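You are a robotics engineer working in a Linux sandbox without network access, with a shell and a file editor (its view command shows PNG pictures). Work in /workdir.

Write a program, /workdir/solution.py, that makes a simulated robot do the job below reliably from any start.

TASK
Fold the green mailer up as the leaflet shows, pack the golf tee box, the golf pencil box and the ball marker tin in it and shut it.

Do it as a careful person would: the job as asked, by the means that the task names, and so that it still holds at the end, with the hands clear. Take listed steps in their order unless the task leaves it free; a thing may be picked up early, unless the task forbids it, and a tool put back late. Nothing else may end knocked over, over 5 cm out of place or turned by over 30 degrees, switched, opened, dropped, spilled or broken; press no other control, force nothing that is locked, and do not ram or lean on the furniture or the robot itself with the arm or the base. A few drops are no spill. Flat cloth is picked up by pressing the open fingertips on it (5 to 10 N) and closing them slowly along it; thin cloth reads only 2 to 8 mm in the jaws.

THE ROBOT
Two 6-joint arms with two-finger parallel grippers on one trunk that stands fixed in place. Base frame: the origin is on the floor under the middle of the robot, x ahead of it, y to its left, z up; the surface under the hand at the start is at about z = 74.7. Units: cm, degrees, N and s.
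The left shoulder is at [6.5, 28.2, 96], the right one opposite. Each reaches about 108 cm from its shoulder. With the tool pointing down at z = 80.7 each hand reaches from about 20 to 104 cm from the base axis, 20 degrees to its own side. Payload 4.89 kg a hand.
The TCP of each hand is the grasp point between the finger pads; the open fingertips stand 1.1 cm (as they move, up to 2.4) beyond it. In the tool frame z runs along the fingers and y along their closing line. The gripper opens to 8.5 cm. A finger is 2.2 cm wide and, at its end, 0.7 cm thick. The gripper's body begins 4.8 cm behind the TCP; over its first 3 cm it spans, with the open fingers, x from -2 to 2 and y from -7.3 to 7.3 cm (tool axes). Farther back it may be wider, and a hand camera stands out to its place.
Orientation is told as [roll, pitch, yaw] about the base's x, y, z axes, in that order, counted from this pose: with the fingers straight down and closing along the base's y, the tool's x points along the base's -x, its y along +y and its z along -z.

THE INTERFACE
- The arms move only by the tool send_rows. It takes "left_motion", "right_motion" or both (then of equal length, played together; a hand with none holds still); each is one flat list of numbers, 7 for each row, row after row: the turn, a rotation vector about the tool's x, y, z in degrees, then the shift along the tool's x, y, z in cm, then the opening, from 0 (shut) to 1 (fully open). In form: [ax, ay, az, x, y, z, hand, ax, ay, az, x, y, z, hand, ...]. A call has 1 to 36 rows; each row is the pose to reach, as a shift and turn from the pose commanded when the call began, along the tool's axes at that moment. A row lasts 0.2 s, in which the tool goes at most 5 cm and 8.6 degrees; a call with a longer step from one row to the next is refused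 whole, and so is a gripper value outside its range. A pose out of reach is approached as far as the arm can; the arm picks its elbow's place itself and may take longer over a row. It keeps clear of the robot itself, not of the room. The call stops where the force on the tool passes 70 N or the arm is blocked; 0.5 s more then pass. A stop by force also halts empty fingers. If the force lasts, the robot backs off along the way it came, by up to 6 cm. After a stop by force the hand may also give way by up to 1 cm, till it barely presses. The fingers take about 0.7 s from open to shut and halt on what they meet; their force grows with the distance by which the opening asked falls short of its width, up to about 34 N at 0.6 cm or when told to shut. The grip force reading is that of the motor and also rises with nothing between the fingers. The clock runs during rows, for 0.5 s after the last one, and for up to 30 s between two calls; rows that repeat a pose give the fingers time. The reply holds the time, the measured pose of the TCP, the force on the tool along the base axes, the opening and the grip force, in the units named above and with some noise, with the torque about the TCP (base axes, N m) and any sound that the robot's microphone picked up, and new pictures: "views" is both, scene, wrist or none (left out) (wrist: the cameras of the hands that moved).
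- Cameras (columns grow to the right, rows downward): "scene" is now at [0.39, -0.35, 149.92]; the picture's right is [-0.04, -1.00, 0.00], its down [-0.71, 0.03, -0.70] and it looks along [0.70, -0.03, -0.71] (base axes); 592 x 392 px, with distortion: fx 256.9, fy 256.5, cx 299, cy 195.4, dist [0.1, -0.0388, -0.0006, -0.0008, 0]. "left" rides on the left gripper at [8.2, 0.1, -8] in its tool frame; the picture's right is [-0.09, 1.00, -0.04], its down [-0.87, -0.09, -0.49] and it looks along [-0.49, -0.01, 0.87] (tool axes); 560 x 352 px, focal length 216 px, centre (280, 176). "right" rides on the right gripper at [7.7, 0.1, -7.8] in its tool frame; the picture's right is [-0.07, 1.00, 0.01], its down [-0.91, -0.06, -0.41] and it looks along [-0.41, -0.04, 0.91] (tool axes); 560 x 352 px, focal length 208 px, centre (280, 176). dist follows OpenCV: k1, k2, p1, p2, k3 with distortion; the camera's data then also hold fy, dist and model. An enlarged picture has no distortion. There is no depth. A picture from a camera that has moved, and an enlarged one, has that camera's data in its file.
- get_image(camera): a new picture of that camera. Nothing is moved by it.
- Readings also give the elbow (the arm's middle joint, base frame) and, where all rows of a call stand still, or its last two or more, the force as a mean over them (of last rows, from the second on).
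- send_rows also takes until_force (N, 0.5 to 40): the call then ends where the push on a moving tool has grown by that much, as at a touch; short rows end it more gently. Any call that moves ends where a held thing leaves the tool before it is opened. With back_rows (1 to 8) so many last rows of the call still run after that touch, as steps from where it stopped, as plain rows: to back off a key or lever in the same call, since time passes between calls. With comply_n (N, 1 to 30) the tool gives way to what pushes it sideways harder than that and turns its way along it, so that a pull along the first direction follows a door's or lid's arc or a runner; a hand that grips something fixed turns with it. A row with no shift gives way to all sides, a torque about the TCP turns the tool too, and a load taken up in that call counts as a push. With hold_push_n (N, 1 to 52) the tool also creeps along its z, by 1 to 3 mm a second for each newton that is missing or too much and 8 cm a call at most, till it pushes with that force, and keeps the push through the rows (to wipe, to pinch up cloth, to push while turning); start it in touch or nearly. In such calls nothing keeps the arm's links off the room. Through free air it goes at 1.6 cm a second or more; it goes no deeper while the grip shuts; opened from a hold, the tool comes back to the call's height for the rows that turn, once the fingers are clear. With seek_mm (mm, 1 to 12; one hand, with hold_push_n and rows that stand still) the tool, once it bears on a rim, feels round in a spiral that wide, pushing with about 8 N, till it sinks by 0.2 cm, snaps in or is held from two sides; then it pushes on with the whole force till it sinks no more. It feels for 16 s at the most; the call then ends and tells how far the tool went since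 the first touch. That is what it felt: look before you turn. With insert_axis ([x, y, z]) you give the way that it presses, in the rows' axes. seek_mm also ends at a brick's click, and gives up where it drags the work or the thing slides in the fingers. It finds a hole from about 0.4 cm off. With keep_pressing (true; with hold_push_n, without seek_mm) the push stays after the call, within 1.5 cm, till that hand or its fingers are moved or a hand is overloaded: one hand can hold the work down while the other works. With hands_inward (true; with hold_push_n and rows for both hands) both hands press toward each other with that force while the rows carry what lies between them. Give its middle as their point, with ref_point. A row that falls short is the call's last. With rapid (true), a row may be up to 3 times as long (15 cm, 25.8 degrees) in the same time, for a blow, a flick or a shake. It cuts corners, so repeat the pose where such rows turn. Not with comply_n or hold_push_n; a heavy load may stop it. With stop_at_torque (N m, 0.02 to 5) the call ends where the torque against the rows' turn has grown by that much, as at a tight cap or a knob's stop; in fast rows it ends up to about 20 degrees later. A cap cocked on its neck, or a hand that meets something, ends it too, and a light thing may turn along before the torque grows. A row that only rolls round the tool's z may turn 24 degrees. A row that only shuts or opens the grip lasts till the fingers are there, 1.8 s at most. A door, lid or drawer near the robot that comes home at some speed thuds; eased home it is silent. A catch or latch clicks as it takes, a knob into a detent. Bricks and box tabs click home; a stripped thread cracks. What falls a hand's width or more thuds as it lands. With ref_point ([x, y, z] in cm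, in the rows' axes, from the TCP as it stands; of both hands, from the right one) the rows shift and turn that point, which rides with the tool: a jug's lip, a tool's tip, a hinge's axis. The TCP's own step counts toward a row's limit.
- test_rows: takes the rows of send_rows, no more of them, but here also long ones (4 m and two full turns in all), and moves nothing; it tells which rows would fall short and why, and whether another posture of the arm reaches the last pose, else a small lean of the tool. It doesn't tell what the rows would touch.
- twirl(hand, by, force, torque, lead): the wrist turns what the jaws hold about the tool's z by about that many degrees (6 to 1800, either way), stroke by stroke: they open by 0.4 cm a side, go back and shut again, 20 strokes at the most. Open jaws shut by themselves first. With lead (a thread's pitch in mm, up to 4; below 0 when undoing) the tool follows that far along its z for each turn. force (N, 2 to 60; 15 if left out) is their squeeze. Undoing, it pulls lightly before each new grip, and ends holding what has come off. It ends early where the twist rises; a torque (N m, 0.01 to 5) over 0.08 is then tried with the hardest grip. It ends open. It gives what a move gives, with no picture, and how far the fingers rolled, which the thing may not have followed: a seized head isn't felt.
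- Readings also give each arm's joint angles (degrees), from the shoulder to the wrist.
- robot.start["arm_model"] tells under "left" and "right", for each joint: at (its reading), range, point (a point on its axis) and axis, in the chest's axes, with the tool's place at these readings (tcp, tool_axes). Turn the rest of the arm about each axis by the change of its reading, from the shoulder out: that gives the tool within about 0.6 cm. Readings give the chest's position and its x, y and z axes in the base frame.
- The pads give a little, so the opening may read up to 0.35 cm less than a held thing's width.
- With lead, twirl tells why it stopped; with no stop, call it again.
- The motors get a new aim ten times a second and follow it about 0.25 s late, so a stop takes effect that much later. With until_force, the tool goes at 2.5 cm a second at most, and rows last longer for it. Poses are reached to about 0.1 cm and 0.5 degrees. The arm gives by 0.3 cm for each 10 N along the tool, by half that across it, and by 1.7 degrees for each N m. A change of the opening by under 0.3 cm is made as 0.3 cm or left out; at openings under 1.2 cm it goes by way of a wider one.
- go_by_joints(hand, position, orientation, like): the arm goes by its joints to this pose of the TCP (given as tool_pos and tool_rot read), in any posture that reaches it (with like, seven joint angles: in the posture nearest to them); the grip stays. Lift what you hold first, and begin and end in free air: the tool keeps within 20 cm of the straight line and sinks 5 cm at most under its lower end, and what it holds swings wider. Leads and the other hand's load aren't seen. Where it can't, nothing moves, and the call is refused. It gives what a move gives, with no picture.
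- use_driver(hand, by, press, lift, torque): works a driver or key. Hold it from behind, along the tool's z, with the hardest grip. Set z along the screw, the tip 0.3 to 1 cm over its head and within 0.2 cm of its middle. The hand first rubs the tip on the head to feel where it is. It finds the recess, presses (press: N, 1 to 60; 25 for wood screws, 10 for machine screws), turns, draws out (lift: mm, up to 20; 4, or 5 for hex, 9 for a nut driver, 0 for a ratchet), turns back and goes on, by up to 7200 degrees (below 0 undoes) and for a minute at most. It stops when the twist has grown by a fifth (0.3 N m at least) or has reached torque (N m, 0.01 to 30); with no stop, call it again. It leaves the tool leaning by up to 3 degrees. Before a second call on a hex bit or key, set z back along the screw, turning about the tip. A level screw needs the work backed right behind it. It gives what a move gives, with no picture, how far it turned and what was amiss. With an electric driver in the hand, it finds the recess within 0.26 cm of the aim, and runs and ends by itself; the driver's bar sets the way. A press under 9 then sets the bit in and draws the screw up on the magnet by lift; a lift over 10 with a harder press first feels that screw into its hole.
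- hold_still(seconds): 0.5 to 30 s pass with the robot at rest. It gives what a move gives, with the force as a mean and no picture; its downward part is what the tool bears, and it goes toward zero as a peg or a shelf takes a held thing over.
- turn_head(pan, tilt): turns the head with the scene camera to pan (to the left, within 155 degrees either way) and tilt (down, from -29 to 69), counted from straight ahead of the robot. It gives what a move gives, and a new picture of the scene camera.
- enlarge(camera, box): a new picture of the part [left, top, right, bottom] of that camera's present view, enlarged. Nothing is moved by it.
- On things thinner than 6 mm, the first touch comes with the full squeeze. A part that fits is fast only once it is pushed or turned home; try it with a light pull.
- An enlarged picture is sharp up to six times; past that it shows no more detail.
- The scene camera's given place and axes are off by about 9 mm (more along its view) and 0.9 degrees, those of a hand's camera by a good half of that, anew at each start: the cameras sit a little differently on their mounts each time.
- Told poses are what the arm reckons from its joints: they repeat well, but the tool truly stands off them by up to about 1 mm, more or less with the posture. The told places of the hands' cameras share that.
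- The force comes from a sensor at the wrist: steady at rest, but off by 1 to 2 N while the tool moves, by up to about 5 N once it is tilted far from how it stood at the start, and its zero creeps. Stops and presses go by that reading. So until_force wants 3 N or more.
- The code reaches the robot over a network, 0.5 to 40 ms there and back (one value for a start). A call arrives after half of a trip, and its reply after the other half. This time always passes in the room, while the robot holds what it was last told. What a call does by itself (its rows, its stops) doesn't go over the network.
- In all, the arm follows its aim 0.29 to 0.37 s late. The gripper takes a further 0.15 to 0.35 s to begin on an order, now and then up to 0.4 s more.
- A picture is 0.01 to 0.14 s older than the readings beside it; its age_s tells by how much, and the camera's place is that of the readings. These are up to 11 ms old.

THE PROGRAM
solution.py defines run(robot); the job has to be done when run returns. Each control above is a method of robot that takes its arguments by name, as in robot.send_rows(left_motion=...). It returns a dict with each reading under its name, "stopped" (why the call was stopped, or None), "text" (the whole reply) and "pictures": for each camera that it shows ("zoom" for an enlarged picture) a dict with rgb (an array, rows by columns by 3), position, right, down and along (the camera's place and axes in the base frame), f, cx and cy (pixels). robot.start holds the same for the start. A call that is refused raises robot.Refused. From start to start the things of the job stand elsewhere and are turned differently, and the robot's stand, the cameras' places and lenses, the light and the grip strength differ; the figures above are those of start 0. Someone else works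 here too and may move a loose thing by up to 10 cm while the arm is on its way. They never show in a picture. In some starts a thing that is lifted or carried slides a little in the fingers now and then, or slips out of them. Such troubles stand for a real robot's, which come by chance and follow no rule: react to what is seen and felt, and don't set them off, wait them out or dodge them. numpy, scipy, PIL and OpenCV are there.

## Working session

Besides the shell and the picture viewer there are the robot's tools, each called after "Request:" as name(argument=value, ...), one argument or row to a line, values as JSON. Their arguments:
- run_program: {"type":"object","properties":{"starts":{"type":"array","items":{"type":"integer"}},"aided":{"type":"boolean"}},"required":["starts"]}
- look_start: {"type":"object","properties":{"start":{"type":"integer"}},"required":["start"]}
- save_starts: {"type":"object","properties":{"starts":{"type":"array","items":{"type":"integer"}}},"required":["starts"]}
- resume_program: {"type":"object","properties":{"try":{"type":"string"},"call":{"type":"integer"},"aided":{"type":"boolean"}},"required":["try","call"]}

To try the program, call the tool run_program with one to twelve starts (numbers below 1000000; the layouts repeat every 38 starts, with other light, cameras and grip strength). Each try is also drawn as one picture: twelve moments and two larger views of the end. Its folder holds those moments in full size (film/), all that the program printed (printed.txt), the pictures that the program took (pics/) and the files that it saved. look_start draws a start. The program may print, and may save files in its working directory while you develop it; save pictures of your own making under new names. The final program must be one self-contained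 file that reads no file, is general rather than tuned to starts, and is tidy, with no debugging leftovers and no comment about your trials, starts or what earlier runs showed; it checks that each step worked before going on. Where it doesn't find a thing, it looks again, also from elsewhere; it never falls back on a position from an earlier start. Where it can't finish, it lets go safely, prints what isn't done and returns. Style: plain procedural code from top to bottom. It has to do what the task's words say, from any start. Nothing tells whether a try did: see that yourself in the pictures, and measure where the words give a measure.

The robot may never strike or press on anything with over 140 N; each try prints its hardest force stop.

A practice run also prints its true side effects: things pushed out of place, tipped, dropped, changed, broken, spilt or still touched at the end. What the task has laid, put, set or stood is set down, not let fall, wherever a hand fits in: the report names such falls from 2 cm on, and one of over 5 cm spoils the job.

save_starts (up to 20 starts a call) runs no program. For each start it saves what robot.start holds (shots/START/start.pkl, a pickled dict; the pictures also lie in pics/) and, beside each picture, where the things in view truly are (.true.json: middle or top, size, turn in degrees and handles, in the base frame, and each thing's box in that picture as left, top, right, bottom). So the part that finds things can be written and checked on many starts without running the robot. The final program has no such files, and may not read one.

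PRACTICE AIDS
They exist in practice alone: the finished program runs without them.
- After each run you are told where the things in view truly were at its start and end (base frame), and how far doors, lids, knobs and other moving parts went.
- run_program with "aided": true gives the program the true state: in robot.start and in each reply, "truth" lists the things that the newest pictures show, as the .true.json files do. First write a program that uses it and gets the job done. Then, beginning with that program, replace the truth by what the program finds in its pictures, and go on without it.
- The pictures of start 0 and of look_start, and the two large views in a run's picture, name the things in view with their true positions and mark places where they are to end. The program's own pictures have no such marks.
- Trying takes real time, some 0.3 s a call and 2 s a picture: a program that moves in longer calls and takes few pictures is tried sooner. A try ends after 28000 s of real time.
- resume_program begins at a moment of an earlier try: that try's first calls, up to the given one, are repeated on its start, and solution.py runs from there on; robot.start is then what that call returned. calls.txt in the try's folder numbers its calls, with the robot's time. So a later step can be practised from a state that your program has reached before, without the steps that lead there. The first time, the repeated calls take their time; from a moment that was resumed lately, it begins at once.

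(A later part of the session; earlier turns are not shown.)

```bash
cd /workdir && cat src/b_see.py
```

```text
# ---------------------------------------------------------------- the mailer's shape

def mirrored(half):
    return half + [(-u, v) for u, v in half[::-1]]


def make_panels():
    """Each panel of the flat blank: its parent, a point on its crease, its folding axis, its outline."""
    panels = {
        'base': (None, (0, 0), (0, 0), mirrored([(8.83, -5.65), (8.83, 5.65)])),
        'front wall': ('base', (0, -5.65), (-1, 0), mirrored([(8.5, -12.92), (8.5, -5.65)])),
        'back wall': ('base', (0, 5.65), (1, 0), mirrored([(8.5, 5.65), (8.5, 12.93)])),
        'lid': ('back wall', (0, 12.93), (1, 0), mirrored([(7.7, 12.93), (7.7, 23.9)])),
        'tuck': ('lid', (0, 23.9), (1, 0), mirrored([(7.17, 23.9), (7.17, 28.4), (6.5, 29.9), (5.1, 30.45)]))}
    ear = [(8.5, 6.03), (13.1, 6.03), (13.5, 6.43), (13.5, 11.15), (11.05, 12.5), (8.5, 12.68)]
    wing = [(7.7, 13.15), (8.65, 13.27), (9.7, 13.62), (10.8, 14.3), (11.95, 15.25), (13.3, 16.85),
            (13.86, 17.9), (13.86, 21.0), (7.7, 23.25)]
    for hand, sign in SIDE.items():
        for name, parent, outline in (
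                ('front ear', 'front wall', [(u, -v) for u, v in ear]),
                ('back ear', 'back wall', ear),
                ('outer wall', 'base', [(8.83, -5.73), (16.13, -5.73), (16.13, 5.73), (8.83, 5.73)]),
                ('wall top', hand + ' outer wall', [(16.13, -5.3), (16.81, -5.3), (16.81, 5.3), (16.13, 5.3)]),
                ('inner wall', hand + ' wall top', [(16.81, -5.3), (23.7, -4.98), (23.7, 4.98), (16.81, 5.3)]),
                ('wing', 'lid', wing)):
            outline = [(sign * u, v) for u, v in outline]
            panels[hand + ' ' + name] = (parent, outline[0], (0, -sign), outline)
    return panels


PANELS = make_panels()


def make_mesh():
    """Per panel the corners of both faces and the border lines; and the cut edges in short pieces."""
    corners, borders, pieces, facing, owner = [], [], [], [], []
    for index, (name, (_, _, _, outline)) in enumerate(PANELS.items()):
        outline = np.array(outline)
        creases = [p for other, p in PANELS.items() if p[0] and name in (other, p[0])]
        lines = []
        for a, b in zip(outline, np.roll(outline, -1, 0)):
            normal = np.array([b[1] - a[1], a[0] - b[0]]) / np.linalg.norm(b - a)
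            normal *= np.sign(normal @ (a - outline.mean(0)))
            lines.append([*normal, -normal @ a])
            if any(abs(normal @ axis) + abs(normal @ (a - crease)) < 0.01 for _, crease, axis, _ in creases):
                continue
            cuts = np.linspace(a, b, int(np.linalg.norm(b - a) / 1.5) + 2)
            for p, q in zip(cuts, cuts[1:]):
                pieces.append([[*p, 0], [*q, 0], [*q, CARD], [*p, CARD]])
                facing.append([*normal, 0])
                owner.append(index)
        corners.append([[*p, z] for p in np.resize(outline, (9, 2)) for z in (0, CARD)])
        borders.append(np.resize(lines, (9, 3)))
    return [np.array(part) for part in (corners, borders, pieces, facing, owner)]


CORNERS, BORDERS, PIECES, FACING, OWNER = make_mesh()


def panel_frames(place):
    """Turns and shifts that carry the flat panels to where they stand in the base frame."""
    frames = {None: (turn_z(place['yaw']), to_base([0, 0, 0], place))}
    for name, (parent, crease, axis, _) in PANELS.items():
        fold = turn(np.array([*axis, 0]) * place.get(name, 0))
        hinge = np.array([*crease, CARD / 2])
        axes, shift = frames[parent]
        frames[name] = axes @ fold, axes @ (hinge - fold @ hinge) + shift
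    return [np.array([frames[name][part] for name in PANELS]) for part in (0, 1)]


# ---------------------------------------------------------------- cameras

def mounting(camera):
    return [(camera, index) for index in range(6)]


def eye(view, place=model):
    """Position and axes (right, down, along) of a picture's camera, less its mounting error."""
    axes = np.column_stack([view['right'], view['down'], view['along']])
    error = [place.get(key, 0) for key in mounting(view['camera'])]
    return view['position'] + axes @ error[:3], axes @ turn(error[3:])


def project(view, points, place=model):
    position, axes = eye(view, place)
    local = (points - position) @ axes
    flat = local[..., :2] / np.maximum(local[..., 2:], 0.5)
    if view.get('dist') is not None:
        square = np.minimum((flat ** 2).sum(-1, keepdims=True), 3)
        flat = flat * (1 + view['dist'][0] * square + view['dist'][1] * square ** 2)
    return flat * [view['f'], view.get('fy', view['f'])] + [view['cx'], view['cy']]


def resample(view, image, points):
    """The image's values at a grid of points in the base frame; zero outside the picture."""
    return cv2.remap(image, project(view, points).astype(np.float32), None, cv2.INTER_LINEAR)


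def as_view(camera, picture):
    """Add 'green' (1 on the card, -1 elsewhere) and 'known' (0 where the robot may hide it)."""
    red, green, blue = cv2.split(cv2.GaussianBlur(picture['rgb'].astype(np.float32), (0, 0), 0.7))
    tint = (green - red) / (green + red + 20)
    level = np.clip((tint - state.get(camera + ' tint', 0.075)) / 0.06, -1, 1)
    known = (blue < 1.08 * green) | (red > green)
    known &= (np.maximum(red, green) > 70) | (level > 0.99) | (red > 1.5 * blue + 10)
    known = known.astype(np.float32)
    return dict(picture, camera=camera, tint=tint, green=level * known, known=known)


def learn_colours(view):
    """Set the camera's limit between card and table from a view in which the mailer is placed."""
    card = draw(view, model, view['green'].shape[::-1]) > 0
    known = view['known'] > 0
    if min((card & known).sum(), (~card & known).sum()) > 500:
        inside, outside = (np.median(view['tint'][part & known]) for part in (card, ~card))
        state[view['camera'] + ' tint'] = np.clip(0.6 * inside + 0.4 * outside, 0.02, 0.17)


def take_picture(camera):
    return as_view(camera, state['robot'].get_image(camera=camera)['pictures'][camera])


def zoom(camera, points, margin=0.12):
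    """An enlarged picture round these points, or the whole picture if they are out of view."""
    view = dict(state['lens'][camera])
    if camera in HANDS:
        (position, axes), (position_then, axes_then) = measured(camera), view['hand']
        change = axes @ axes_then.T
        view.update({key: change @ view[key] for key in ('right', 'down', 'along')},
                    position=position + change @ (view['position'] - position_then))
    pixels = project(view, np.reshape(points, (-1, 3)))
    pad = margin * np.ptp(pixels, axis=0).max()
    box = np.clip([pixels.min(0) - pad, pixels.max(0) + pad], 0, view['rgb'].shape[1::-1])
    if (box[1] - box[0]).min() < 20:
        return take_picture(camera)
    reply = state['robot'].enlarge(camera=camera, box=[int(value) for value in box.ravel()])
    return as_view(camera, reply['pictures']['zoom'])


# ---------------------------------------------------------------- finding the mailer

PLACE = ['x', 'y', 'yaw']


def card_corners(place=model):
    axes, shift = panel_frames(place)
    return CORNERS @ axes.transpose(0, 2, 1) + shift[:, None]


def draw(view, place, size):
    """How the mailer would look in this view: 1 on its green faces, -1 on cut edges and elsewhere."""
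    axes, shift = panel_frames(place)
    position = eye(view, place)[0]
    pieces = PIECES @ axes[OWNER].transpose(0, 2, 1) + shift[OWNER, None]
    toward = np.einsum('nij,nj,ni->n', axes[OWNER], FACING, position - pieces[:, 0]) > 0
    pieces, owner = pieces[toward], OWNER[toward]
    ends = (pieces.mean(1) - shift[:, None]) @ axes
    rays = (position - shift[:, None]) @ axes - ends
    along = (CARD / 2 - ends[..., 2]) / (rays[..., 2] + 1e-9)
    hits = ends + rays * along[..., None]
    hits[..., 2] = 1
    hidden = ((hits @ BORDERS.transpose(0, 2, 1)).max(2) < 0.1) & (along > 0) & (along < 1)
    hidden[owner, np.arange(len(owner))] = False

    def fine(points):
        return np.round((project(view, points, place) * 2 + 0.5) * 16).astype(np.int32)

    image = np.zeros(np.multiply(view['green'].shape, 2), np.uint8)
    for corners in fine(CORNERS @ axes.transpose(0, 2, 1) + shift[:, None]):
        cv2.fillConvexPoly(image, cv2.convexHull(corners), 255, shift=4)
    for piece in fine(pieces[~hidden.any(0)]):
        cv2.fillConvexPoly(image, piece, 0, shift=4)
    image = cv2.resize(image, view['green'].shape[::-1], interpolation=cv2.INTER_AREA)
    return cv2.resize(image, size, interpolation=cv2.INTER_AREA).astype(np.float32) / 127.5 - 1


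def agreement(views, place):
    """Green seen on the drawn mailer less other colours seen on it, as a share of all green seen."""
    score = sum(((draw(view, place, view['green'].shape[::-1]) + 1) / 2 * view['green']).sum() for view in views)
    return score / (1 + sum(np.maximum(view['green'], 0).sum() for view in views))


def spread(key):
    """How far a value may plausibly lie from its last estimate, and a change that just shows."""
    if key in PANELS:
        return 15, 0.3
    if isinstance(key, tuple):
        return (1.0 if key[0] == 'scene' else 0.5), 0.05
    return (10, 0.15) if key == 'yaw' else (5, 0.05)


def fit(views, place, keys, scales=(16, 16, 8, 8, 4, 4, 2, 2, 2)):
    """Adjust the named values, from coarse to fine, until the drawn mailer matches the pictures."""
    first = np.array([place.get(key, 0) for key in keys], float)
    sigma, nudge = np.array([spread(key) for key in keys]).T
    values = first.copy()
    for scale in scales:
        place = {**place, **dict(zip(keys, values))}
        normal, pull = np.diag(1 / sigma ** 2), (first - values) / sigma ** 2
        for view in views:
            size = tuple(max(4, side // scale) for side in view['green'].shape[::-1])
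            known, green = (cv2.resize(view[part], size, interpolation=cv2.INTER_AREA) for part in ('known', 'green'))

            def misfit(change):
                return cv2.GaussianBlur(known * draw(view, {**place, **change}, size) - green, (3, 3), 0).ravel()

            error = misfit({})
            slopes = np.zeros((len(keys), error.size), np.float32)
            for index, (key, step) in enumerate(zip(keys, nudge * scale)):
                if not isinstance(key, tuple) or key[0] == view['camera']:
                    slopes[index] = (misfit({key: place[key] + step}) - misfit({key: place[key] - step})) / (2 * step)
            weighted = slopes / (1 + error ** 2 * 4 / scale)
            normal += weighted @ slopes.T
            pull -= weighted @ error
        values += np.clip(np.linalg.solve(normal, pull), -4 * nudge * scale, 4 * nudge * scale)
    return {**place, **dict(zip(keys, values))}


def table_grid():
    """Points a centimetre apart at table height; rows run along x and columns along y."""
    x, y = np.mgrid[0:140, -70:100]
    return np.dstack([x, y, np.full(x.shape, model['z'])])


def footprint(place, grid):
    """The cells of the grid that the mailer covers, seen from above."""
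    image = np.zeros(grid.shape[:2], np.uint8)
    for corners in card_corners(place):
        cells = np.round((corners - grid[0, 0])[:, 1::-1] * 16).astype(np.int32)
        cv2.fillConvexPoly(image, cv2.convexHull(cells), 1, shift=4)
    return image


def search_blank(view):
    """The best place for the flat blank anywhere on the table, and how well it matches there."""
    grid = table_grid()
    seen = cv2.copyMakeBorder(resample(view, view['green'], grid), *[34] * 4, cv2.BORDER_CONSTANT)
    best = (-np.inf, {})
    for yaw in range(-270, 90, 6):
        shape = footprint(dict(zip('xyz', grid[34, 34]), yaw=yaw), grid[:69, :69]).astype(np.float32)
        _, score, _, (column, row) = cv2.minMaxLoc(cv2.matchTemplate(seen, shape / shape.sum(), cv2.TM_CCORR))
        if score > best[0]:
            best = score, dict(zip('xyz', grid[row, column]), yaw=yaw)
    return best


def find_blank():
    """Take the hands out of the way and find the flat blank; returns the head camera's view."""
    move({'left': [(np.array([48.0, 46, 106]), DOWN, 0)], 'right': [(np.array([48.0, -38, 106]), DOWN, 0)]})
    for pan, tilt in ((4, 50), (25, 50), (-15, 50), (4, 66)):
        view = as_view('scene', state['robot'].turn_head(pan=pan, tilt=tilt)['pictures']['scene'])
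        state['lens']['scene'] = view
        score, place = search_blank(view)
        if score > 0.45:
            model.update(fit([view], {**model, **place}, PLACE, (4, 2, 2)))
            learn_colours(view)
            return view
    raise RuntimeError('the flat mailer was not found')


def calibrate():
    """Work out the cameras' mounting errors from the flat blank, seen from two poses of each hand."""
    move({hand: [pose([SIDE[hand] * 19, 7, 21], aim(180 + 90 * SIDE[hand], OUTWARD[hand], 15))] for hand in HANDS})
    wait(0.5)
    views = [take_picture(hand) for hand in HANDS]
    park()
    wait(0.5)
    views += [zoom(camera, card_corners()) for camera in ('scene', *HANDS)]
    keep('cal', views)  #DBG
    model.update(follow(views, model))
    for view in views[2:]:
        learn_colours(view)
    views = [as_view(view['camera'], view) for view in views]
    model.update(fit(views, model, PLACE + mounting('scene') + mounting('left') + mounting('right')))
    compare('cal', views)  #DBG


def follow(views, place):
    """The mailer's place in these views, also where it has been moved by a hand's width."""
    best = fit(views, place, PLACE, (32, 16, 16, 8))
    if np.hypot(best['x'] - place['x'], best['y'] - place['y']) > 3:
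        guesses = [fit(views, {**best, 'yaw': best['yaw'] + change}, PLACE, (32, 32, 16, 16, 8, 8)) for change in (-30, 0, 30)]
        best = max(guesses, key=lambda guess: agreement(views, guess))
    return best


def look(*changed):
    """Measure the mailer's place and folds from the lookouts; changed names the folds just worked on."""
    park()
    wait(0.5)
    folds = [name for name, (parent, *_) in PANELS.items()
             if name not in state['locked'] and (name in changed or max(abs(model[name]), abs(model.get(parent, 0))) > 5)]
    guesses = [model, {**model, **{name: 0 for name in changed}}]
    views = [zoom(camera, [card_corners(guess) for guess in guesses]) for camera in ('scene', *HANDS)]
    keep('look', views, changed)  #DBG
    best = max(guesses + [follow(views, guess) for guess in guesses], key=lambda guess: agreement(views, guess))
    for scales in ((8, 8, 4), (4, 4, 2, 2)):
        for name in changed:
            best = max(({**best, name: angle} for angle in range(-30, 116, 3)), key=lambda guess: agreement(views, guess))
        best = fit(views, best, PLACE + folds, scales)
    model.update(best)
    compare('look', views)  #DBG
    if agreement(views, model) < 0.5:
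        raise RuntimeError('the mailer is not where it was')


def confirm_place(hand):
    """Check with the free hand's camera that the mailer was not moved before it was held."""
    view = zoom(hand, card_corners())
    seen = fit([view], model, PLACE, (16, 16, 8, 4, 4))
    show('confirm %s' % np.round([seen[k] - model[k] for k in PLACE], 2))  #DBG
    if np.hypot(seen['x'] - model['x'], seen['y'] - model['y']) > 1 or abs(seen['yaw'] - model['yaw']) > 4:
        raise RuntimeError('the mailer has moved')
```

```bash
cd /workdir && cat src/e_pack.py
```

```text
# ---------------------------------------------------------------- finding the golf things

TIN, TEES, PENCILS = 'ball marker tin', 'golf tee box', 'golf pencil box'
SIZES = {TIN: (5.0, 5.0, 1.7), TEES: (8.7, 4.6, 1.8), PENCILS: (9.4, 3.4, 1.6)}
WORDS = {TEES: (('GOLF', 0.08, 0.49), ('TEES', 0.535, 0.92)), PENCILS: (('GOLF', 0.08, 0.39), ('PENCILS', 0.425, 0.92))}
LEAST_SCORE = {TIN: 0.78, TEES: 0.65, PENCILS: 0.7}
TRAY_FLOOR = 0.5


def top_face(name, slant):
    """A box's printed words and stripe, or the tin's outline as it looks from a camera at this slant."""
    face = np.zeros((200, 200), np.uint8)
    if name == TIN:
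        foot = 100 + np.clip(slant[:2], -1.5, 1.5) * [1, -1] * 70 * SIZES[TIN][2] / SIZES[TIN][0]
        return cv2.line(face, (100, 100), (int(foot[0]), int(foot[1])), 255, 140)
    face[144:158] = 255
    for word, start, end in WORDS[name]:
        ink = cv2.putText(np.zeros((80, 400), np.uint8), word, (5, 60), cv2.FONT_HERSHEY_SIMPLEX, 2, 255, 7)
        left, top, width, height = cv2.boundingRect(ink)
        area = face[47:93, int(200 * start):int(200 * end)]
        area[:] = cv2.resize(ink[top:top + height, left:left + width], area.shape[::-1], interpolation=cv2.INTER_AREA)
    return face


def marks(name, view, grid, cell):
    """The same kind of marks as the picture shows them on a level grid."""
    red, green, blue = cv2.split(cv2.GaussianBlur(resample(view, view['rgb'], grid).astype(np.float32), (3, 3), 0))
    window = np.ones((int(0.7 / cell) | 1,) * 2)
    if name == TIN:
        blueness = np.clip((blue - np.maximum(red, 0.85 * green)) / (blue + red + 30), 0.04, 0.14)
        return 2 * cv2.morphologyEx(blueness, cv2.MORPH_CLOSE, window)
    paper, paper_blue = (cv2.morphologyEx(channel, cv2.MORPH_CLOSE, window) for channel in (red, blue))
    yellow = paper - paper_blue
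    right_colour = yellow > 30 if name == PENCILS else yellow < 0.3 * (paper + paper_blue + 80)
    return np.minimum((paper - red) / (paper + 20), 0.3) * right_colour


def match(name, view, middle, reach, yaws, scales, cell):
    """The best place for a thing's top near middle for each of these turns and sizes, the best one first."""
    half = reach + 6.5
    down, along = np.mgrid[-half:half:cell, -half:half:cell]
    grain = 0.012 * (np.indices(down.shape).sum(0) % 2).astype(np.float32)
    size = np.array(SIZES[name][:2]) / (0.7 if name == TIN else 1) / cell
    sight = eye(view)[0] - middle
    full = top_face(name, sight / sight[2]).astype(np.float32)
    faces = [cv2.GaussianBlur(cv2.resize(full, tuple(np.round(size * scale).astype(int)), interpolation=cv2.INTER_AREA),
                              (0, 0), 1.3) for scale in scales]
    places = []
    for yaw in yaws:
        grid = middle + np.dstack([along, -down, 0 * down]) @ turn_z(yaw).T
        seen = cv2.GaussianBlur(marks(name, view, grid, cell), (0, 0), 1) + grain
        for face in faces:
            scores = cv2.matchTemplate(seen, face, cv2.TM_CCOEFF_NORMED)
            if name != TIN:
                words = cv2.matchTemplate(seen, face[:int(0.6 * len(face))], cv2.TM_CCOEFF_NORMED)[:len(scores)]
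                stripe = cv2.matchTemplate(seen, face[int(0.5 * len(face)):], cv2.TM_CCOEFF_NORMED)[-len(scores):]
                scores = (scores + np.minimum(words, stripe)) / 2
            _, score, _, (column, row) = cv2.minMaxLoc(scores)
            top = (grid[row, column] + grid[row + face.shape[0] - 1, column + face.shape[1] - 1]) / 2
            length, width = SIZES[name][:2] * np.divide(face.shape[::-1], size)
            places.append(dict(score=score, top=top, yaw=yaw, length=length, width=width))
    return sorted(places, key=lambda place: -place['score'])


def spot(name, view, middle, reach):
    """Search a picture for a thing whose top lies at the height of middle; None if it is not there."""
    steps = np.arange(0.9, 1.11, 0.02)
    if name == TIN:
        found = match(name, view, match(name, view, middle, reach, [0], [1], 0.16)[0]['top'], 0, [0], steps, 0.07)[0]
    else:
        guesses = match(name, view, middle, reach, range(0, 360, 6), [0.95, 1.05], 0.16)[:8]
        guesses += match(name, view, guesses[0]['top'], 4, guesses[0]['yaw'] + np.array([174, 180, 186]), [0.95, 1.05], 0.16)[:1]
        found = max((match(name, view, guess['top'], 0, guess['yaw'] + np.array([-2, 2]), steps[1::2], 0.1)[0]
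                     for guess in guesses), key=lambda guess: guess['score'])
        found = match(name, view, found['top'], 0, found['yaw'] + np.arange(-3, 4, 1.5),
                      [(a, b) for a in steps for b in (0.94, 1, 1.06)], 0.07)[0]
    told(name, view['camera'], found, view)  #DBG
    return found if found['score'] > LEAST_SCORE[name] else None


def spot_near(name, camera, middle, reach):
    area = middle + (reach + 5) * np.array([(1, 0, 0), (-1, 0, 0), (0, 1, 0), (0, -1, 0)])
    return spot(name, zoom(camera, area, 0), middle, reach)


def spot_inside(name):
    """Look into the mailer for a thing on its floor or on top of another thing."""
    for v in (0, 1.5):
        go('right', *[pose([0, v, z], aim(180, 270, 4 + 4 * v), OPEN) for z in (16, 13 - 2 * v)])
        wait(0.5)
        view = zoom('right', to_base([(u, v, 2) for u in (-8, 8) for v in (-5.5, 5.5)]))
        for layer in (0, 1.7):
            found = spot(name, view, to_base([0, 0, CARD + layer + SIZES[name][2]]), 6)
            if found and is_inside(found):
                return found
    return None


def is_inside(found):
    return np.all(np.abs(to_mailer(found['top'])[:2]) < (8, 5.5))


def find_thing(name):
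    """Look where things were last seen and all over the table, with the head and then from the hand."""
    height = model['z'] + TRAY_FLOOR + SIZES[name][2]
    last = state['seen'].get(name) or state['seen'].get(TIN)
    areas = [(*last['top'][:2], 16)] if last else []
    areas += [(62, -17, 28), (*to_base([14, 0, 0])[:2], 20), (42, -15, 18), (82, -15, 18), (62, -45, 25)]
    for camera in ('scene', 'right'):
        for x, y, reach in areas:
            if camera == 'right':
                go('right', (np.array([x - 3, y, height + 28]), turn_z(-90) @ aim(180, 270, 25), OPEN))
                wait(0.5)
            found = spot_near(name, camera, np.array([x, y, height]), reach)
            if found and not is_inside(found):
                state['seen'][name] = found
                return found
    raise RuntimeError('the %s was not found' % name)


# ---------------------------------------------------------------- packing

# For each thing: the hand's lean that clears the upright lid; how far from its middle and how deep it is
# gripped; the side of the mailer that it goes to and its v there, which leaves room for the tuck and the wings.
LEAN = {TIN: 17, TEES: 8, PENCILS: 8}
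GRIP_SHIFT = {TIN: 0, TEES: 1, PENCILS: 1.5}
GRIP_DEPTH = {TIN: 1.2, TEES: 1.3, PENCILS: 0.85}
SLOT = {TIN: (1, 2.6), TEES: (-1, 0.4), PENCILS: (0, 0.7)}


def choose_grip(name, found, attempt):
    """The heading of the wrist and the shift along the thing that leave the fingers most room."""
    def merit(grip):
        heading, shift = grip
        fingers = np.array([(shift + along, side * (found['width'] / 2 + 1.3), 0) for along in (-1.1, 0, 1.1) for side in (-1, 1)])
        fingers = found['top'] + fingers @ turn_z(model['yaw'] + heading).T
        room = [(np.abs((fingers - other['top']) @ turn_z(other['yaw']))[:, :2] - (other['length'] / 2, other['width'] / 2)).max(1).min()
                for key, other in state['seen'].items() if key != name]
        change = (0, 0, 1, -1)[attempt % 4]
        return min(room + [0.8]) - abs(heading - 270 - 50 * change) / 300 - abs(shift - GRIP_SHIFT[name] - change) / 10

    if name == TIN:
        return max(((heading, 0) for heading in range(225, 405, 15)), key=merit)
    return max((((found['yaw'] - model['yaw'] - 45) % 180 + 225, shift) for shift in np.arange(-1.5, 2.1, 0.5)), key=merit)


def holds_thing():
    return opening('right') > max(1.2, state['right'][2] + 0.08) and state['reading']['right_grasp_force'] > 2


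def pick_up(name, found, attempt):
    """Take a thing gently across its width, after a last look from close by; returns how it is held."""
    def over(z, width):
        tip = to_mailer(found['top']) + turn_z(heading) @ [shift, 0, z]
        return pose(tip, aim(heading - 90, heading, LEAN[name]), width)

    heading, shift = choose_grip(name, found, attempt)
    for height, reach in () if is_inside(found) else ((14, 12), (4, 5), (4, 5), (4, 5)):
        go('right', over(height, OPEN))
        wait(0.5)
        seen = spot_near(name, 'right', found['top'], reach) or spot_near(name, 'scene', found['top'], 12)
        if not seen and height < 10:
            raise RuntimeError('the %s is no longer there' % name)
        if seen:
            moved = np.linalg.norm(seen['top'] - found['top'])
            found = state['seen'][name] = seen
            if height < 10 and moved < 1:
                heading += 0 if name == TIN else (found['yaw'] - model['yaw'] - heading + 90) % 180 - 90
                break
            heading, shift = choose_grip(name, found, attempt)
    width = max(found['width'], SIZES[name][1]) + 1.2
    go('right', *[over(max(4, fingertip('right')[2] - 3), width)] * 4, over(1.5, width))
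    go('right', over(-GRIP_DEPTH[name] - 0.25 * (attempt > 1), width), step=0.4, until_force=5)
    depth = to_mailer(found['top'])[2] - fingertip('right')[2]
    if depth < 0.55:
        raise RuntimeError('the fingers did not get down beside the %s' % name)
    # The tin takes a firm grip. The cartons bear little, so the jaws close a millimetre more each time until they lag behind.
    for grip in [3.8] if name == TIN else np.arange(SIZES[name][1] + 0.1, SIZES[name][1] - 1.2, -0.1):
        go('right', *[over(-depth, grip + 0.6)] * 3, *[over(-depth, grip)] * 3)
        if opening('right') > grip + 0.27 and state['reading']['right_grasp_force'] > 9:
            break
    held = dict(width=opening('right') + 0.1, grip=grip, depth=depth, shift=shift)
    show('gripped %.2f %.1fN c%.2f h%.0f s%.1f' % (depth, state['reading']['right_grasp_force'], grip, heading, shift))  #DBG
    if not holds_thing():
        raise RuntimeError('the %s is not between the fingers' % name)
    go('right', over(1.5, grip), step=1)
    return held


def gap_for_pencils(width):
    """The u between the packed tees and tin that leaves room for a finger beside the tees."""
    left, right = (to_mailer(state['seen'][name]['top'])[0] - SLOT[name][0] * state['seen'][name]['width'] / 2
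                   for name in (TEES, TIN))
    return np.clip(right - width / 2 - np.clip((right - left - width - 1.3) / 2, 0.1, 0.5), -2, 2)


def stow(name, held):
    """Set the thing down in the mailer. The tin is pushed to the right, the tees to the left, and the pencils go between."""
    def at(u, v, z, width=held['grip'], roll=0, finger=0):
        tool = turn_x(LEAN[name]) @ turn_y(roll) @ aim(180)
        return pose([u, v, z], tool, width, (0, -finger * width / 2, 0))

    def carry(*path, **options):
        go('right', *path, **options)
        if not holds_thing():
            raise RuntimeError('the %s slipped out of the fingers' % name)

    side, middle = SLOT[name]
    entry = max(middle - 0.9, -0.1)
    u, v = side * 1.5 or gap_for_pencils(held['width']), entry - held['shift']
    floor = CARD + SIZES[name][2] - held['depth']
    start = fingertip('right')
    if not is_inside(state['seen'][name]):
        if start[0] > 24:
            carry(at(22, np.clip(start[1], -8, 0), start[2]), at(17, v - 1, 9.5), step=2)
        else:
            carry((state['right'][0] + UP * (9.5 - start[2]), *state['right'][1:]), step=2)
        carry(at(u, v, 9.5), step=2)
        found = name != TIN and spot(name, take_picture('right'), to_base([u, entry, 9.7 + held['depth']]), 2)
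        slid = to_mailer(found['top'])[1] - entry if found else 0
        if abs(slid) > 0.5:
            v = np.clip(v - slid, -2.6, 1.4)
    # The height at which the way down ends tells whether the thing met the rim or another thing, or a finger did.
    for change in (0.4, -0.8, 0):
        carry(at(u, v, floor - 0.4), step=0.4, until_force=4)
        z = fingertip('right')[2]
        show('down %.2f/%.2f u %.2f v %.2f' % (z, floor, u, v))  #DBG
        if z < floor + 0.8 or not change:
            break
        carry(at(u, v, z + 0.2))
        u, v = (u, v + change) if z > floor + 4 else (u - 0.3, v) if z > floor + 1.55 else (u + 0.2, v)
        carry(at(u, v, z + 0.2))
    if z > floor + 4:
        raise RuntimeError('the %s does not go into the mailer' % name)
    carry(at(u, v, z + 0.15), at(u, v + middle - entry, z + 0.15), step=0.3)
    v, width = v + middle - entry, held['width'] + 0.4
    go('right', *[at(u, v, z + 0.1, width)] * 4)
    if side and z < floor + 1.1:
        # The inner finger pushes; the hand rolls so that the outer one rises over the thing.
        limit = 7.8 if name == TIN else np.clip(sum(thing['width'] for thing in state['seen'].values()) - 6, 6.8, 7.15)
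        edges = np.linspace(u - side * width / 2, side * (limit - held['width']), 8)
        widths = [width, width, *np.linspace(width, 3.4, 6)]
        go('right', *[at(edge, middle, CARD + 0.65, w, -side * np.degrees(np.arcsin(rise / w)), -side)
                      for edge, w, rise in zip(edges, widths, [0.5, 1.1] + [1.65] * 6)], step=0.4, spin=4)
        show('pushed')  #DBG
        u, v, width = 0, middle, 3.4
        go('right', at(side * 0.7, v, 3.2, width, -side * 18), step=1)
    go('right', at(u, v, max(4.5, z), width), at(u, v, 12, width), step=1.5)


def pack(name):
    found = None
    for attempt in range(6):
        show('== pack %s %d' % (name, attempt))  #DBG
        try:
            stow(name, pick_up(name, found or find_thing(name), attempt))
            set_down = True
        except RuntimeError as trouble:
            print('pack the %s: %s' % (name, trouble))
            show('TROUBLE'); snap()  #DBG
            let_go()
            look()
            set_down = False
        found = spot_inside(name)
        look()
        if found:
            state['seen'][name] = found
            u, v, _ = to_mailer(found['top'])
            askew = 0 if name == TIN else abs((found['yaw'] - model['yaw']) % 180 - 90)
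            if set_down or attempt > 3 or abs(u) > 1.8 or abs(v) > 2.3 or askew > 15:
                return
    raise RuntimeError('could not pack the ' + name)
```

```bash
cd /workdir && ls dev; cat dev/e5.py; cat dev/feas.py | head -80; cat dev/feas3.py; cat dev/sum.py; cat dev/ed.py; ls runs | tail -12
```

```text
b.sh
cat.py
chk.py
e1.py
e2.py
e3.py
e4.py
e5.py
ed.py
feas.py
feas2.py
feas3.py
final.sh
fits.py
geom.py
last.sh
lib0.py
lib1.py
lid.py
logs.sh
mk.sh
r1.py
r2.py
r3.py
r4.py
r5.py
r6.py
r7.py
rect.py
sheet.py
steps.py
sum.py
sweep.py
t1.py
t10.py
t11.py
t12.py
t13.py
t2.py
t3.py
t4.py
t5.py
t6.py
t7.py
t8.py
t9.py
top.py
util.py
def run(robot):
    init(robot); box_from_truth()
    cam = robot.start['pictures']['left']; p0, R0 = measured('left')
    C = R0.T @ np.c_[cam['right'], cam['down'], cam['along']]; c = R0.T @ (cam['position']-p0)
    U, _, Vt = np.linalg.svd(C); C = U @ Vt
    Rw = S['B'] @ np.c_[[-1, 0, 0], [0, 1, 0], [0, 0, -1]] @ C.T
    for u, v, h, half in ((-9, -6, 30, 12), (-9, 9, 30, 12), (-7, 23, 30, 13), (-18, 0, 30, 10), (0, 8, 45, 36)):
        R = rv(S['B'][:, 0]*18) @ Rw
        move(left=(S['O'] + S['B'] @ [u, v, h] - R @ c, R, 8.5)); wait(0.5)
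        snap((u, v, 0), half, 'left')
    R = rv(S['B'][:, 0]*10) @ Rw
    move(left=(S['O'] + S['B'] @ [-26, -5, 15] - R @ c, R, 8.5)); wait(0.5)
    snap((-24, -2.7, 0), 3.2, 'left')
    for d in (12, 10, 8):
        move(left=P([-d/2, 0, 15], ori(90), 0), right=P([20, 0, 15], ori(-90), 0)); move(right=P([d/2, 0, 15], ori(-90), 0)); show('gap %d' % d); print(S['last']['text'].split('tilt')[-1][14:])
    for d in (6, 4, 3):
        move(left=P([-d/2, 0, 15], ori(90, 180, 20), 0), right=P([d/2, 0, 15], ori(-90, 0, 20), 0)); show('lean gap %d' % d); print(S['last']['text'].split('tilt')[-1][14:])
    snap((0, 0, 25), 40)
    r = robot.test_rows(left_motion=[0, 0, 0, -10, 0, 0, 0, 0, 0, 0, 0, 80, 0, 0]); print(r)
    r = robot.get_image(camera='scene'); print(r.keys())
import geom
for f in 'a_base', 'b_see', 'd_fold', 'f_lid': exec(open('../src/%s.py' % f).read())
REC = []; TAG = ['']
def move(paths, step=4, spin=8, **o):
    rows = in_rows(paths, 4, 15)
    for i in range(len(next(iter(rows.values())))):
        for h in rows: state[h] = rows[h][i]
        if not REC or any(np.linalg.norm(state[h][0]-state[h][1][:, 2]*24-REC[-1][1+k][0]+REC[-1][1+k][1][:, 2]*24) > 4 for k, h in enumerate(HANDS)) or i == len(rows[h])-1: REC.append((TAG[0], state['left'], state['right']))
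show = snap = wait = confirm_place = lambda *a: None
opening = lambda h: .3
def force(h): F[0] += 1; return np.array([0, -5., 2])*F[0]
F = [0]; state.update(locked={})
def press_on(hand, spot, tool, push):
    tip = spot + UP * tip_reach(tool, UP); go(hand, pose(tip - tool[:, 2] * 14, tool), pose(tip, tool)); state['pressed'] = tip, tool
model.update({k: 0 for k in [*PANELS, 'x', 'y', 'z', 'yaw']})
for h in HANDS: state[h] = lookout(h)
for f, a in ((fold_front_wall, ()), (fold_back_wall, ()), (fold_ears, ('left',)), (fold_ears, ('right',)), (fold_side, ('right',)), (fold_side, ('left',)), (fold_wing, ('right',)), (fold_wing, ('left',)), (fold_tuck, ()), (shut_lid, ())):
    TAG[0] = f.__name__[5:9]+''.join(x[0] for x in a); f(*a, 0); park()
def seg(P): return np.concatenate([np.linspace(a, b, 8) for a, b in zip(P, P[1:])])
def check(x, y, yaw):
    B = turn_z(yaw); O = np.array([x, y, 75]); w = {}
    def low(k, v, t):
        if k not in w or v < w[k][0]: w[k] = (v, t)
    for t, *ps in REC:
        L = []
        for h, p in zip(HANDS, ps):
            r = geom.ik(h, B@p[0]+O, B@p[1])
            if r is None: low('D', -1, t+h[0].upper()); continue
            low('D', 81.7-r[2], t+h[0].upper()); low('N', r[2]-24, t+h[0].upper()); low('S', min(r[0][4], 180-r[0][4])-15, t+h[0].upper())
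            P = seg(r[1]+[B@p[0]+O-B@p[1][:, 2]*12]); L.append(P); low('T', P[:, 2].min()-75-7, t+h[0].upper())
        if len(L) == 2: low('A', np.linalg.norm(L[0][:, None]-L[1], axis=2).__sub__(np.where(np.arange(64) < 16, 3.5, 0)[:, None]+np.where(np.arange(64) < 16, 3.5, 0)).min()-10, t)
    return w
if __name__ == '__main__':
    print(len(REC)); 
    for c in ((65.8, 23.6, -84), (48.4, 21.2, -79), (60, 10, -90), (72, 20, -80), (68, 25, -105)): print(c, {k: ('%.0f' % v[0], v[1]) for k, v in check(*c).items()})
    for yaw in (-115, -100, -85, -70, -55):
        print('yaw', yaw, ' x=44..80')
        for y in (34, 27, 20, 13, 6):
            print(y, ' '.join('%s%3.0f' % min(((k, v[0]) for k, v in check(x, y, yaw).items()), key=lambda e: e[1]) for x in range(44, 81, 4)))
import sys
exec(open('feas.py').read().split("if __name__")[0])
ALL = REC[:]
tags = tuple(sys.argv[1].split(','))
REC[:] = [r for r in ALL if r[0].startswith(tags)]
xs = eval(sys.argv[3])
for yaw in eval(sys.argv[2]):
    print('yaw', yaw, ' x=', list(xs))
    for y in eval(sys.argv[4]):
        print('%2d' % y, ' '.join('%s%3.0f %-6s' % min(((k, *v) for k, v in check(x, y, yaw).items()), key=lambda e: e[1]) for x in xs))
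import sys, glob, re
for d in sorted(glob.glob('/workdir/runs/%s*' % sys.argv[1]), key=lambda d: int(d.split('start')[1])):
    L = open(d+'/log.txt').read().split('\n'); print('###', d[14:], open(d+'/printed.txt').read()[-400:].strip())
    for i, l in enumerate(L):
        if re.search(r'^== .* [1-9] #|TROUBLE|STOP|Not fin|^(pack|raise|fold|lock|shut|move) the|>>', l) and 'click' not in l and not re.search(r'short by 0\.\d cm and [01]\.0', l): print('  ', re.sub(r'out of reach.*\(row \d+:| \(1 is at the shoulder\)', '', l)[:150])
    print('  ', *[l[:170] for l in L if l.startswith('packed')])
    print('  end:', (['']+[l for l in L if l.startswith('look')])[-1][:120])
def sub(f, a, b, n=1):
    f = '/workdir/src/'+f; s = open(f).read(); assert s.count(a) >= 1, (f, a); open(f, 'w').write(s.replace(a, b) if n == 0 else s.replace(a, b, n))
def block(f, a, b, new):
    f = '/workdir/src/'+f; s = open(f).read(); i = s.index(a); j = s.index(b, i) if b else len(s); open(f, 'w').write(s[:i]+new+s[j:])
A, B, C, Df, P, L, G, Z = 'a_base.py b_see.py c_place.py d_fold.py e_pack.py f_lid.py g_run.py z_dbg.py'.split()
044_start57
044_start76
049_start123
049_start131
049_start161
049_start195
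049_start197
049_start198
049_start200
049_start48
049_start82
049_start83
```

```bash
cd /workdir && for s in 83 195 200; do echo "#### $s"; grep -v click runs/049_start$s/log.txt | grep -E '^(==|look|cal|via|STOP|>>|raise|fold|lock|move|Going|Not|dragged)' | cut -c1-210 | head -48; done
```

```text
#### 83
via [[76.0, 21.0, -84.0]] #2 L0.00 F-0,-0,-1 R0.00 F-0,-1,-1 M-2.2,-0.6,-0 t0
>>#12 right hand out of reach, approached as far as the arm can: row 1 (row 1: joint 3 at its end (1 is at the shoulder); short by 1.2 cm and 0.0 degrees)
cal #23 t39 at 75.6,21.1,-85.2 ag 0.89 err 0.13,0.00,0.2 z-0.02
== raise the front wall 0 #23
STOP#25 stopped in row 1 (left hand): the force on the tool passed its limit at 79 N (the readings
raise the front wall: something is in the way of the holding hand
look #33 t52 at 76.5,19.9,-95.5 ag 0.94 err 0.12,-0.05,-0.5 z-0.02
== raise the front wall 1 #33
look #51 t103 at 76.6,19.9,-94.7 ag 0.95 err 0.12,-0.07,-0.3 z-0.02 FW=84
== raise the back wall 0 #51
>>#55 left hand out of reach, approached as far as the arm can: row 9 (row 9: joint 3 at its end (1 is at the shoulder); short by 3.8 cm and 3.0 degrees)
>>#57 left hand out of reach, approached as far as the arm can: row 4 (row 4: joint 3 at its end (1 is at the shoulder); short by 2.0 cm and 0.0 degrees)
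>>#59 left hand out of reach, approached as far as the arm can: row 1 (row 1: joint 3 at its end (1 is at the shoulder); short by 1.9 cm and 0.0 degrees)
>>#66 left hand out of reach, approached as far as the arm can: row 1 (row 1: joint 3 at its end (1 is at the shoulder); short by 1.2 cm and 0.0 degrees)
>>#67 left hand out of reach, approached as far as the arm can: row 2 (row 2: joint 3 at its end (1 is at the shoulder); short by 1.3 cm and 6.0 degrees)
>>#69 left hand out of reach, approached as far as the arm can: row 25 (row 25: joint 3 at its end (1 is at the shoulder); short by 1.1 cm and 0.0 degrees)
>>#75 left hand out of reach, approached as far as the arm can: row 3 (row 3: joint 3 at its end (1 is at the shoulder); short by 1.1 cm and 3.0 degrees)
look #86 t205 at 76.7,19.9,-94.4 ag 0.93 err 0.12,-0.05,-0.6 z-0.02 FW=79 RBE=-4/0
== raise the back wall 1 #86
>>#90 left hand out of reach, approached as far as the arm can: row 9 (row 9: joint 3 at its end (1 is at the shoulder); short by 3.8 cm and 3.0 degrees)
>>#92 left hand out of reach, approached as far as the arm can: row 4 (row 4: joint 3 at its end (1 is at the shoulder); short by 1.9 cm and 0.0 degrees)
>>#94 left hand out of reach, approached as far as the arm can: row 1 (row 1: joint 3 at its end (1 is at the shoulder); short by 2.0 cm and 0.0 degrees)
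>>#102 left hand out of reach, approached as far as the arm can: row 1 (row 1: joint 3 at its end (1 is at the shoulder); short by 1.2 cm and 0.0 degrees)
>>#103 left hand out of reach, approached as far as the arm can: row 2 (row 2: joint 3 at its end (1 is at the shoulder); short by 1.3 cm and 6.0 degrees)
>>#105 left hand out of reach, approached as far as the arm can: row 26 (row 26: joint 3 at its end (1 is at the shoulder); short by 2.2 cm and 0.0 degrees)
>>#111 left hand out of reach, approached as far as the arm can: row 3 (row 3: joint 3 at its end (1 is at the shoulder); short by 1.1 cm and 3.0 degrees)
look #122 t309 at 76.8,20.0,-94.0 ag 0.93 err 0.14,-0.15,0.0 z-0.02 FW=74 RBE=-4/1
== raise the back wall 2 #122
>>#126 left hand out of reach, approached as far as the arm can: row 9 (row 9: joint 3 at its end (1 is at the shoulder); short by 3.8 cm and 3.0 degrees)
>>#128 left hand out of reach, approached as far as the arm can: row 4 (row 4: joint 3 at its end (1 is at the shoulder); short by 1.0 cm and 0.0 degrees)
>>#130 left hand out of reach, approached as far as the arm can: row 1 (row 1: joint 3 at its end (1 is at the shoulder); short by 1.2 cm and 0.0 degrees)
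>>#138 left hand out of reach, approached as far as the arm can: row 1 (row 1: joint 3 at its end (1 is at the shoulder); short by 1.0 cm and 0.0 degrees)
>>#139 left hand out of reach, approached as far as the arm can: row 2 (row 2: joint 3 at its end (1 is at the shoulder); short by 0.6 cm and 3.0 degrees)
>>#141 left hand out of reach, approached as far as the arm can: row 26 (row 26: joint 3 at its end (1 is at the shoulder); short by 1.1 cm and 0.0 degrees)
>>#148 left hand out of reach, approached as far as the arm can: row 3 (row 3: joint 3 at its end (1 is at the shoulder); short by 1.0 cm and 3.0 degrees)
look #159 t412 at 76.8,20.0,-93.9 ag 0.93 err 0.13,-0.12,-0.1 z-0.02 FW=69 RBE=-3/1
== raise the back wall 3 #159
>>#163 left hand out of reach, approached as far as the arm can: row 9 (row 9: joint 3 at its end (1 is at the shoulder); short by 3.8 cm and 3.0 degrees)
>>#165 left hand out of reach, approached as far as the arm can: row 4 (row 4: joint 3 at its end (1 is at the shoulder); short by 1.0 cm and 0.0 degrees)
>>#167 left hand out of reach, approached as far as the arm can: row 1 (row 1: joint 3 at its end (1 is at the shoulder); short by 2.2 cm and 0.0 degrees)
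>>#174 left hand out of reach, approached as far as the arm can: row 1 (row 1: joint 3 at its end (1 is at the shoulder); short by 1.1 cm and 0.0 degrees)
>>#175 left hand out of reach, approached as far as the arm can: row 2 (row 2: joint 3 at its end (1 is at the shoulder); short by 1.2 cm and 6.0 degrees)
>>#177 left hand out of reach, approached as far as the arm can: row 26 (row 26: joint 3 at its end (1 is at the shoulder); short by 1.1 cm and 0.0 degrees)
>>#184 left hand out of reach, approached as far as the arm can: row 3 (row 3: joint 3 at its end (1 is at the shoulder); short by 1.0 cm and 3.0 degrees)
look #195 t516 at 76.9,20.1,-93.5 ag 0.93 err 0.12,-0.14,-0.5 z-0.02 FW=67 RBE=-4/1
Not finished: could not raise the back wall
#### 195
via [[43.0, 30.0, -94.0], [49.0, 27.0, -86.0]] #2 L0.00 F-0,0,0 R0.00 F-0,0,0 M0.1,1.0,0 t0
cal #33 t58 at 48.8,27.3,-85.5 ag 0.85 err -0.02,-0.02,-0.5 z0.08
== raise the front wall 0 #33
>>#44 right hand out of reach, approached as far as the arm can: row 1 (row 1: the arm would meet the other arm; short by 0.5 cm and 0.0 degrees)
look #52 t107 at 49.2,27.2,-83.0 ag 0.90 err 0.03,0.00,0.0 z0.08 FW=59
== raise the front wall 1 #52
>>#58 right hand out of reach, approached as far as the arm can: row 16 (row 16: the arm would meet the other arm; short by 0.6 cm and 2.0 degrees)
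>>#59 right hand out of reach, approached as far as the arm can: row 2 (row 2: the arm would meet the other arm; short by 1.2 cm and 1.0 degrees)
look #67 t148 at 49.2,27.2,-83.0 ag 0.90 err 0.02,-0.04,0.0 z0.08 FW=62
== raise the front wall 2 #67
>>#74 right hand out of reach, approached as far as the arm can: row 16 (row 16: the arm would meet the other arm; short by 0.7 cm and 3.0 degrees)
>>#75 right hand out of reach, approached as far as the arm can: row 1 (row 1: the arm would meet the other arm; short by 0.4 cm and 0.0 degrees)
look #83 t189 at 49.2,27.2,-83.0 ag 0.90 err 0.02,-0.04,0.0 z0.08 FW=63
== raise the front wall 3 #83
>>#90 right hand out of reach, approached as far as the arm can: row 16 (row 16: the arm would meet the other arm; short by 0.6 cm and 2.0 degrees)
>>#91 right hand out of reach, approached as far as the arm can: row 1 (row 1: the arm would meet the other arm; short by 0.5 cm and 0.0 degrees)
look #99 t230 at 49.3,27.2,-83.0 ag 0.89 err 0.03,-0.06,-0.0 z0.08 FW=64/65
== raise the back wall 0 #99
look #136 t346 at 49.3,27.0,-86.0 ag 0.92 err -0.00,-0.03,-0.0 z0.08 FW=60 LBE=-25/-23 RBE=-24/-23
== move the mailer 0 #136
>>#137 left hand out of reach, approached as far as the arm can: row 20 (row 20: the arm would meet the robot's body; short by 0.7 cm and 2.0 degrees)
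>>#138 left hand out of reach, approached as far as the arm can: row 1 (row 1: the arm would meet the robot's body; short by 3.3 cm and 1.0 degrees)
>>#139 left hand out of reach, approached as far as the arm can: row 1 (row 1: the arm would meet the robot's body; short by 3.2 cm and 1.0 degrees)
move the mailer: the front wall is not between the fingers
look #147 t364 at 49.3,27.0,-86.0 ag 0.93 err 0.02,-0.02,-0.0 z0.08 FW=60 LBE=-25/-23 RBE=-25/-23
== move the mailer 1 #147
>>#148 left hand out of reach, approached as far as the arm can: row 20 (row 20: the arm would meet the robot's body; short by 0.7 cm and 2.0 degrees)
>>#149 left hand out of reach, approached as far as the arm can: row 1 (row 1: the arm would meet the robot's body; short by 3.3 cm and 1.0 degrees)
>>#150 left hand out of reach, approached as far as the arm can: row 1 (row 1: the arm would meet the robot's body; short by 3.2 cm and 1.0 degrees)
move the mailer: the front wall is not between the fingers
look #158 t382 at 49.3,27.0,-85.9 ag 0.93 err 0.01,-0.00,-0.1 z0.08 FW=60 LBE=-25/-23 RBE=-25/-23
== move the mailer 2 #158
>>#159 left hand out of reach, approached as far as the arm can: row 20 (row 20: the arm would meet the robot's body; short by 0.8 cm and 2.0 degrees)
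>>#160 left hand out of reach, approached as far as the arm can: row 1 (row 1: the arm would meet the robot's body; short by 3.2 cm and 1.0 degrees)
>>#161 left hand out of reach, approached as far as the arm can: row 1 (row 1: the arm would meet the robot's body; short by 3.2 cm and 1.0 degrees)
move the mailer: the front wall is not between the fingers
look #169 t400 at 49.3,27.0,-85.9 ag 0.93 err 0.01,-0.02,-0.1 z0.08 FW=60 LBE=-25/-23 RBE=-25/-23
Going on where the mailer stands: could not move the mailer
== fold the left ears 0 #169
look #187 t457 at 50.5,27.1,-83.7 ag 0.93 err 0.01,-0.07,-0.3 z0.08 FW=65 BW=83 LBE=85/85 RBE=-25/-23
== fold the right ears 0 #187
>>#189 left hand out of reach, approached as far as the arm can: row 1 (row 1: the arm would meet the robot's body; short by 1.5 cm and 0.0 degrees)
>>#190 left hand out of reach, approached as far as the arm can: row 1 (row 1: the arm would meet the robot's body; short by 2.2 cm and 0.0 degrees)
fold the right ears: the front wall is not between the fingers
look #198 t475 at 50.5,27.1,-83.7 ag 0.92 err 0.01,-0.06,-0.3 z0.08 FW=65 BW=83 LBE=85/85 RBE=-25/-23
== fold the right ears 1 #198
>>#200 left hand out of reach, approached as far as the arm can: row 1 (row 1: the arm would meet the robot's body; short by 1.5 cm and 0.0 degrees)
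>>#201 left hand out of reach, approached as far as the arm can: row 1 (row 1: the arm would meet the robot's body; short by 2.2 cm and 0.0 degrees)
#### 200
via [[44.0, 33.0, -87.0], [48.0, 33.0, -76.0]] #2 L0.00 F0,0,0 R0.00 F-0,0,-0 M0.1,1.0,0 t0
cal #33 t62 at 48.1,33.0,-76.0 ag 0.90 err -0.01,0.03,0.0 z0.05
== raise the front wall 0 #33
>>#43 right hand out of reach, approached as far as the arm can: row 22 (row 22: the arm would meet the other arm; short by 0.4 cm and 6.0 degrees)
>>#44 right hand out of reach, approached as far as the arm can: row 1 (row 1: the arm would meet the other arm; short by 0.7 cm and 4.0 degrees)
look #52 t110 at 48.6,33.0,-72.6 ag 0.92 err 0.01,0.03,-0.4 z0.05 FW=58
== raise the front wall 1 #52
>>#58 right hand out of reach, approached as far as the arm can: row 17 (row 17: the arm would meet the other arm; short by 1.4 cm and 5.0 degrees)
>>#59 right hand out of reach, approached as far as the arm can: row 1 (row 1: the arm would meet the other arm; short by 0.5 cm and 0.0 degrees)
look #67 t150 at 48.6,33.0,-72.6 ag 0.91 err 0.00,0.01,-0.4 z0.05 FW=62
== raise the front wall 2 #67
>>#74 right hand out of reach, approached as far as the arm can: row 17 (row 17: the arm would meet the other arm; short by 1.6 cm and 6.0 degrees)
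>>#75 right hand out of reach, approached as far as the arm can: row 1 (row 1: the arm would meet the other arm; short by 1.0 cm and 1.0 degrees)
look #83 t190 at 48.6,33.0,-72.6 ag 0.91 err 0.01,0.01,-0.4 z0.05 FW=64
== raise the front wall 3 #83
>>#90 right hand out of reach, approached as far as the arm can: row 17 (row 17: the arm would meet the other arm; short by 1.7 cm and 6.0 degrees)
>>#91 right hand out of reach, approached as far as the arm can: row 1 (row 1: the arm would meet the other arm; short by 0.6 cm and 0.0 degrees)
look #99 t230 at 48.6,33.0,-72.6 ag 0.91 err 0.01,0.01,-0.4 z0.05 FW=65
== raise the back wall 0 #99
look #135 t345 at 48.6,33.2,-74.0 ag 0.93 err 0.03,-0.01,0.0 z0.05 FW=62 LBE=-24/-22 RBE=-24/-22
== move the mailer 0 #135
dragged #139 L0.00 F-0,1,-0 R0.29 F-1,-1,-0 M0.0,0.0,0 t0 RBE=-22 FW=62
look #145 t369 at 60.0,35.9,-87.6 ag 0.94 err 0.04,-0.03,-0.4 z0.05 FW=62 BW=84 LBE=-24/-22 RBE=-24/-22
== fold the left ears 0 #145
look #163 t426 at 61.2,36.1,-86.3 ag 0.91 err 0.01,-0.08,0.3 z0.05 FW=65 BW=81 LBE=83/83 RBE=-25/-22
== fold the right ears 0 #163
look #181 t484 at 62.2,36.1,-87.6 ag 0.89 err 0.05,-0.01,-0.4 z0.05 FW=66 BW=80 LBE=83/83 RBE=84/82
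== lock the right side 0 #181
>>#196 right hand out of reach, approached as far as the arm can: row 2 (row 2: joint 3 at its end (1 is at the shoulder); short by 0.1 cm and 3.0 degrees)
lock the right side: the walls and ears are not between the fingers
look #208 t543 at 64.4,43.9,-87.8 ag 0.85 err 0.04,0.02,-0.2 z0.05 FW=66/65 BW=82 LBE=84/82 RFE=83 RBE=69 ROW=19 RWT=26 RIW=46/-3
== lock the right side 1 #208
>>#213 right hand out of reach, approached as far as the arm can: row 9 (row 9: joint 3 at its end (1 is at the shoulder); short by 2.1 cm and 0.0 degrees)
>>#215 right hand out of reach, approached as far as the arm can: row 4 (row 4: joint 3 at its end (1 is at the shoulder); short by 0.4 cm and 0.0 degrees)
>>#218 right hand out of reach, approached as far as the arm can: row 1 (row 1: joint 3 at its end (1 is at the shoulder); short by 0.3 cm and 5.0 degrees)
>>#219 right hand out of reach, approached as far as the arm can: row 2 (row 2: joint 3 at its end (1 is at the shoulder); short by 0.5 cm and 4.0 degrees)
>>#220 right hand out of reach, approached as far as the arm can: row 2 (row 2: joint 3 at its end (1 is at the shoulder); short by 0.6 cm and 3.0 degrees)
>>#221 right hand out of reach, approached as far as the arm can: row 1 (row 1: joint 3 at its end (1 is at the shoulder); short by 0.6 cm and 3.0 degrees)
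lock the right side: the walls and ears are not between the fingers
look #230 t596 at 65.0,41.3,-89.0 ag 0.90 err 0.03,-0.03,-0.0 z0.05 FW=66 BW=84 LBE=83 RFE=83/83 RBE=59/82 ROW=43/42 RWT=57/58 RIW=52/51
== lock the right side 2 #230
>>#240 right hand out of reach, approached as far as the arm can: row 2 (row 2: joint 3 at its end (1 is at the shoulder); short by 0.2 cm and 4.0 degrees)
>>#241 right hand out of reach, approached as far as the arm can: row 1 (row 1: joint 3 at its end (1 is at the shoulder); short by 0.3 cm and 2.0 degrees)
>>#247 right hand out of reach, approached as far as the arm can: row 2 (row 2: joint 3 at its end (1 is at the shoulder); short by 0.9 cm and 3.0 degrees)
>>#249 right hand out of reach, approached as far as the arm can: row 2 (row 2: joint 3 at its end (1 is at the shoulder); short by 1.0 cm and 0.0 degrees)
look #256 t653 at 65.1,41.4,-89.1 ag 0.93 err 0.09,-0.13,0.1 z0.05 LBE=84/82 RWT=84/91 RIW=95/89
== lock the left side 0 #256
look #284 t710 at 65.2,41.3,-89.0 ag 0.92 err 0.02,-0.06,-0.0 z0.05 LWT=84/90 RWT=84/91 RIW=95/89
```

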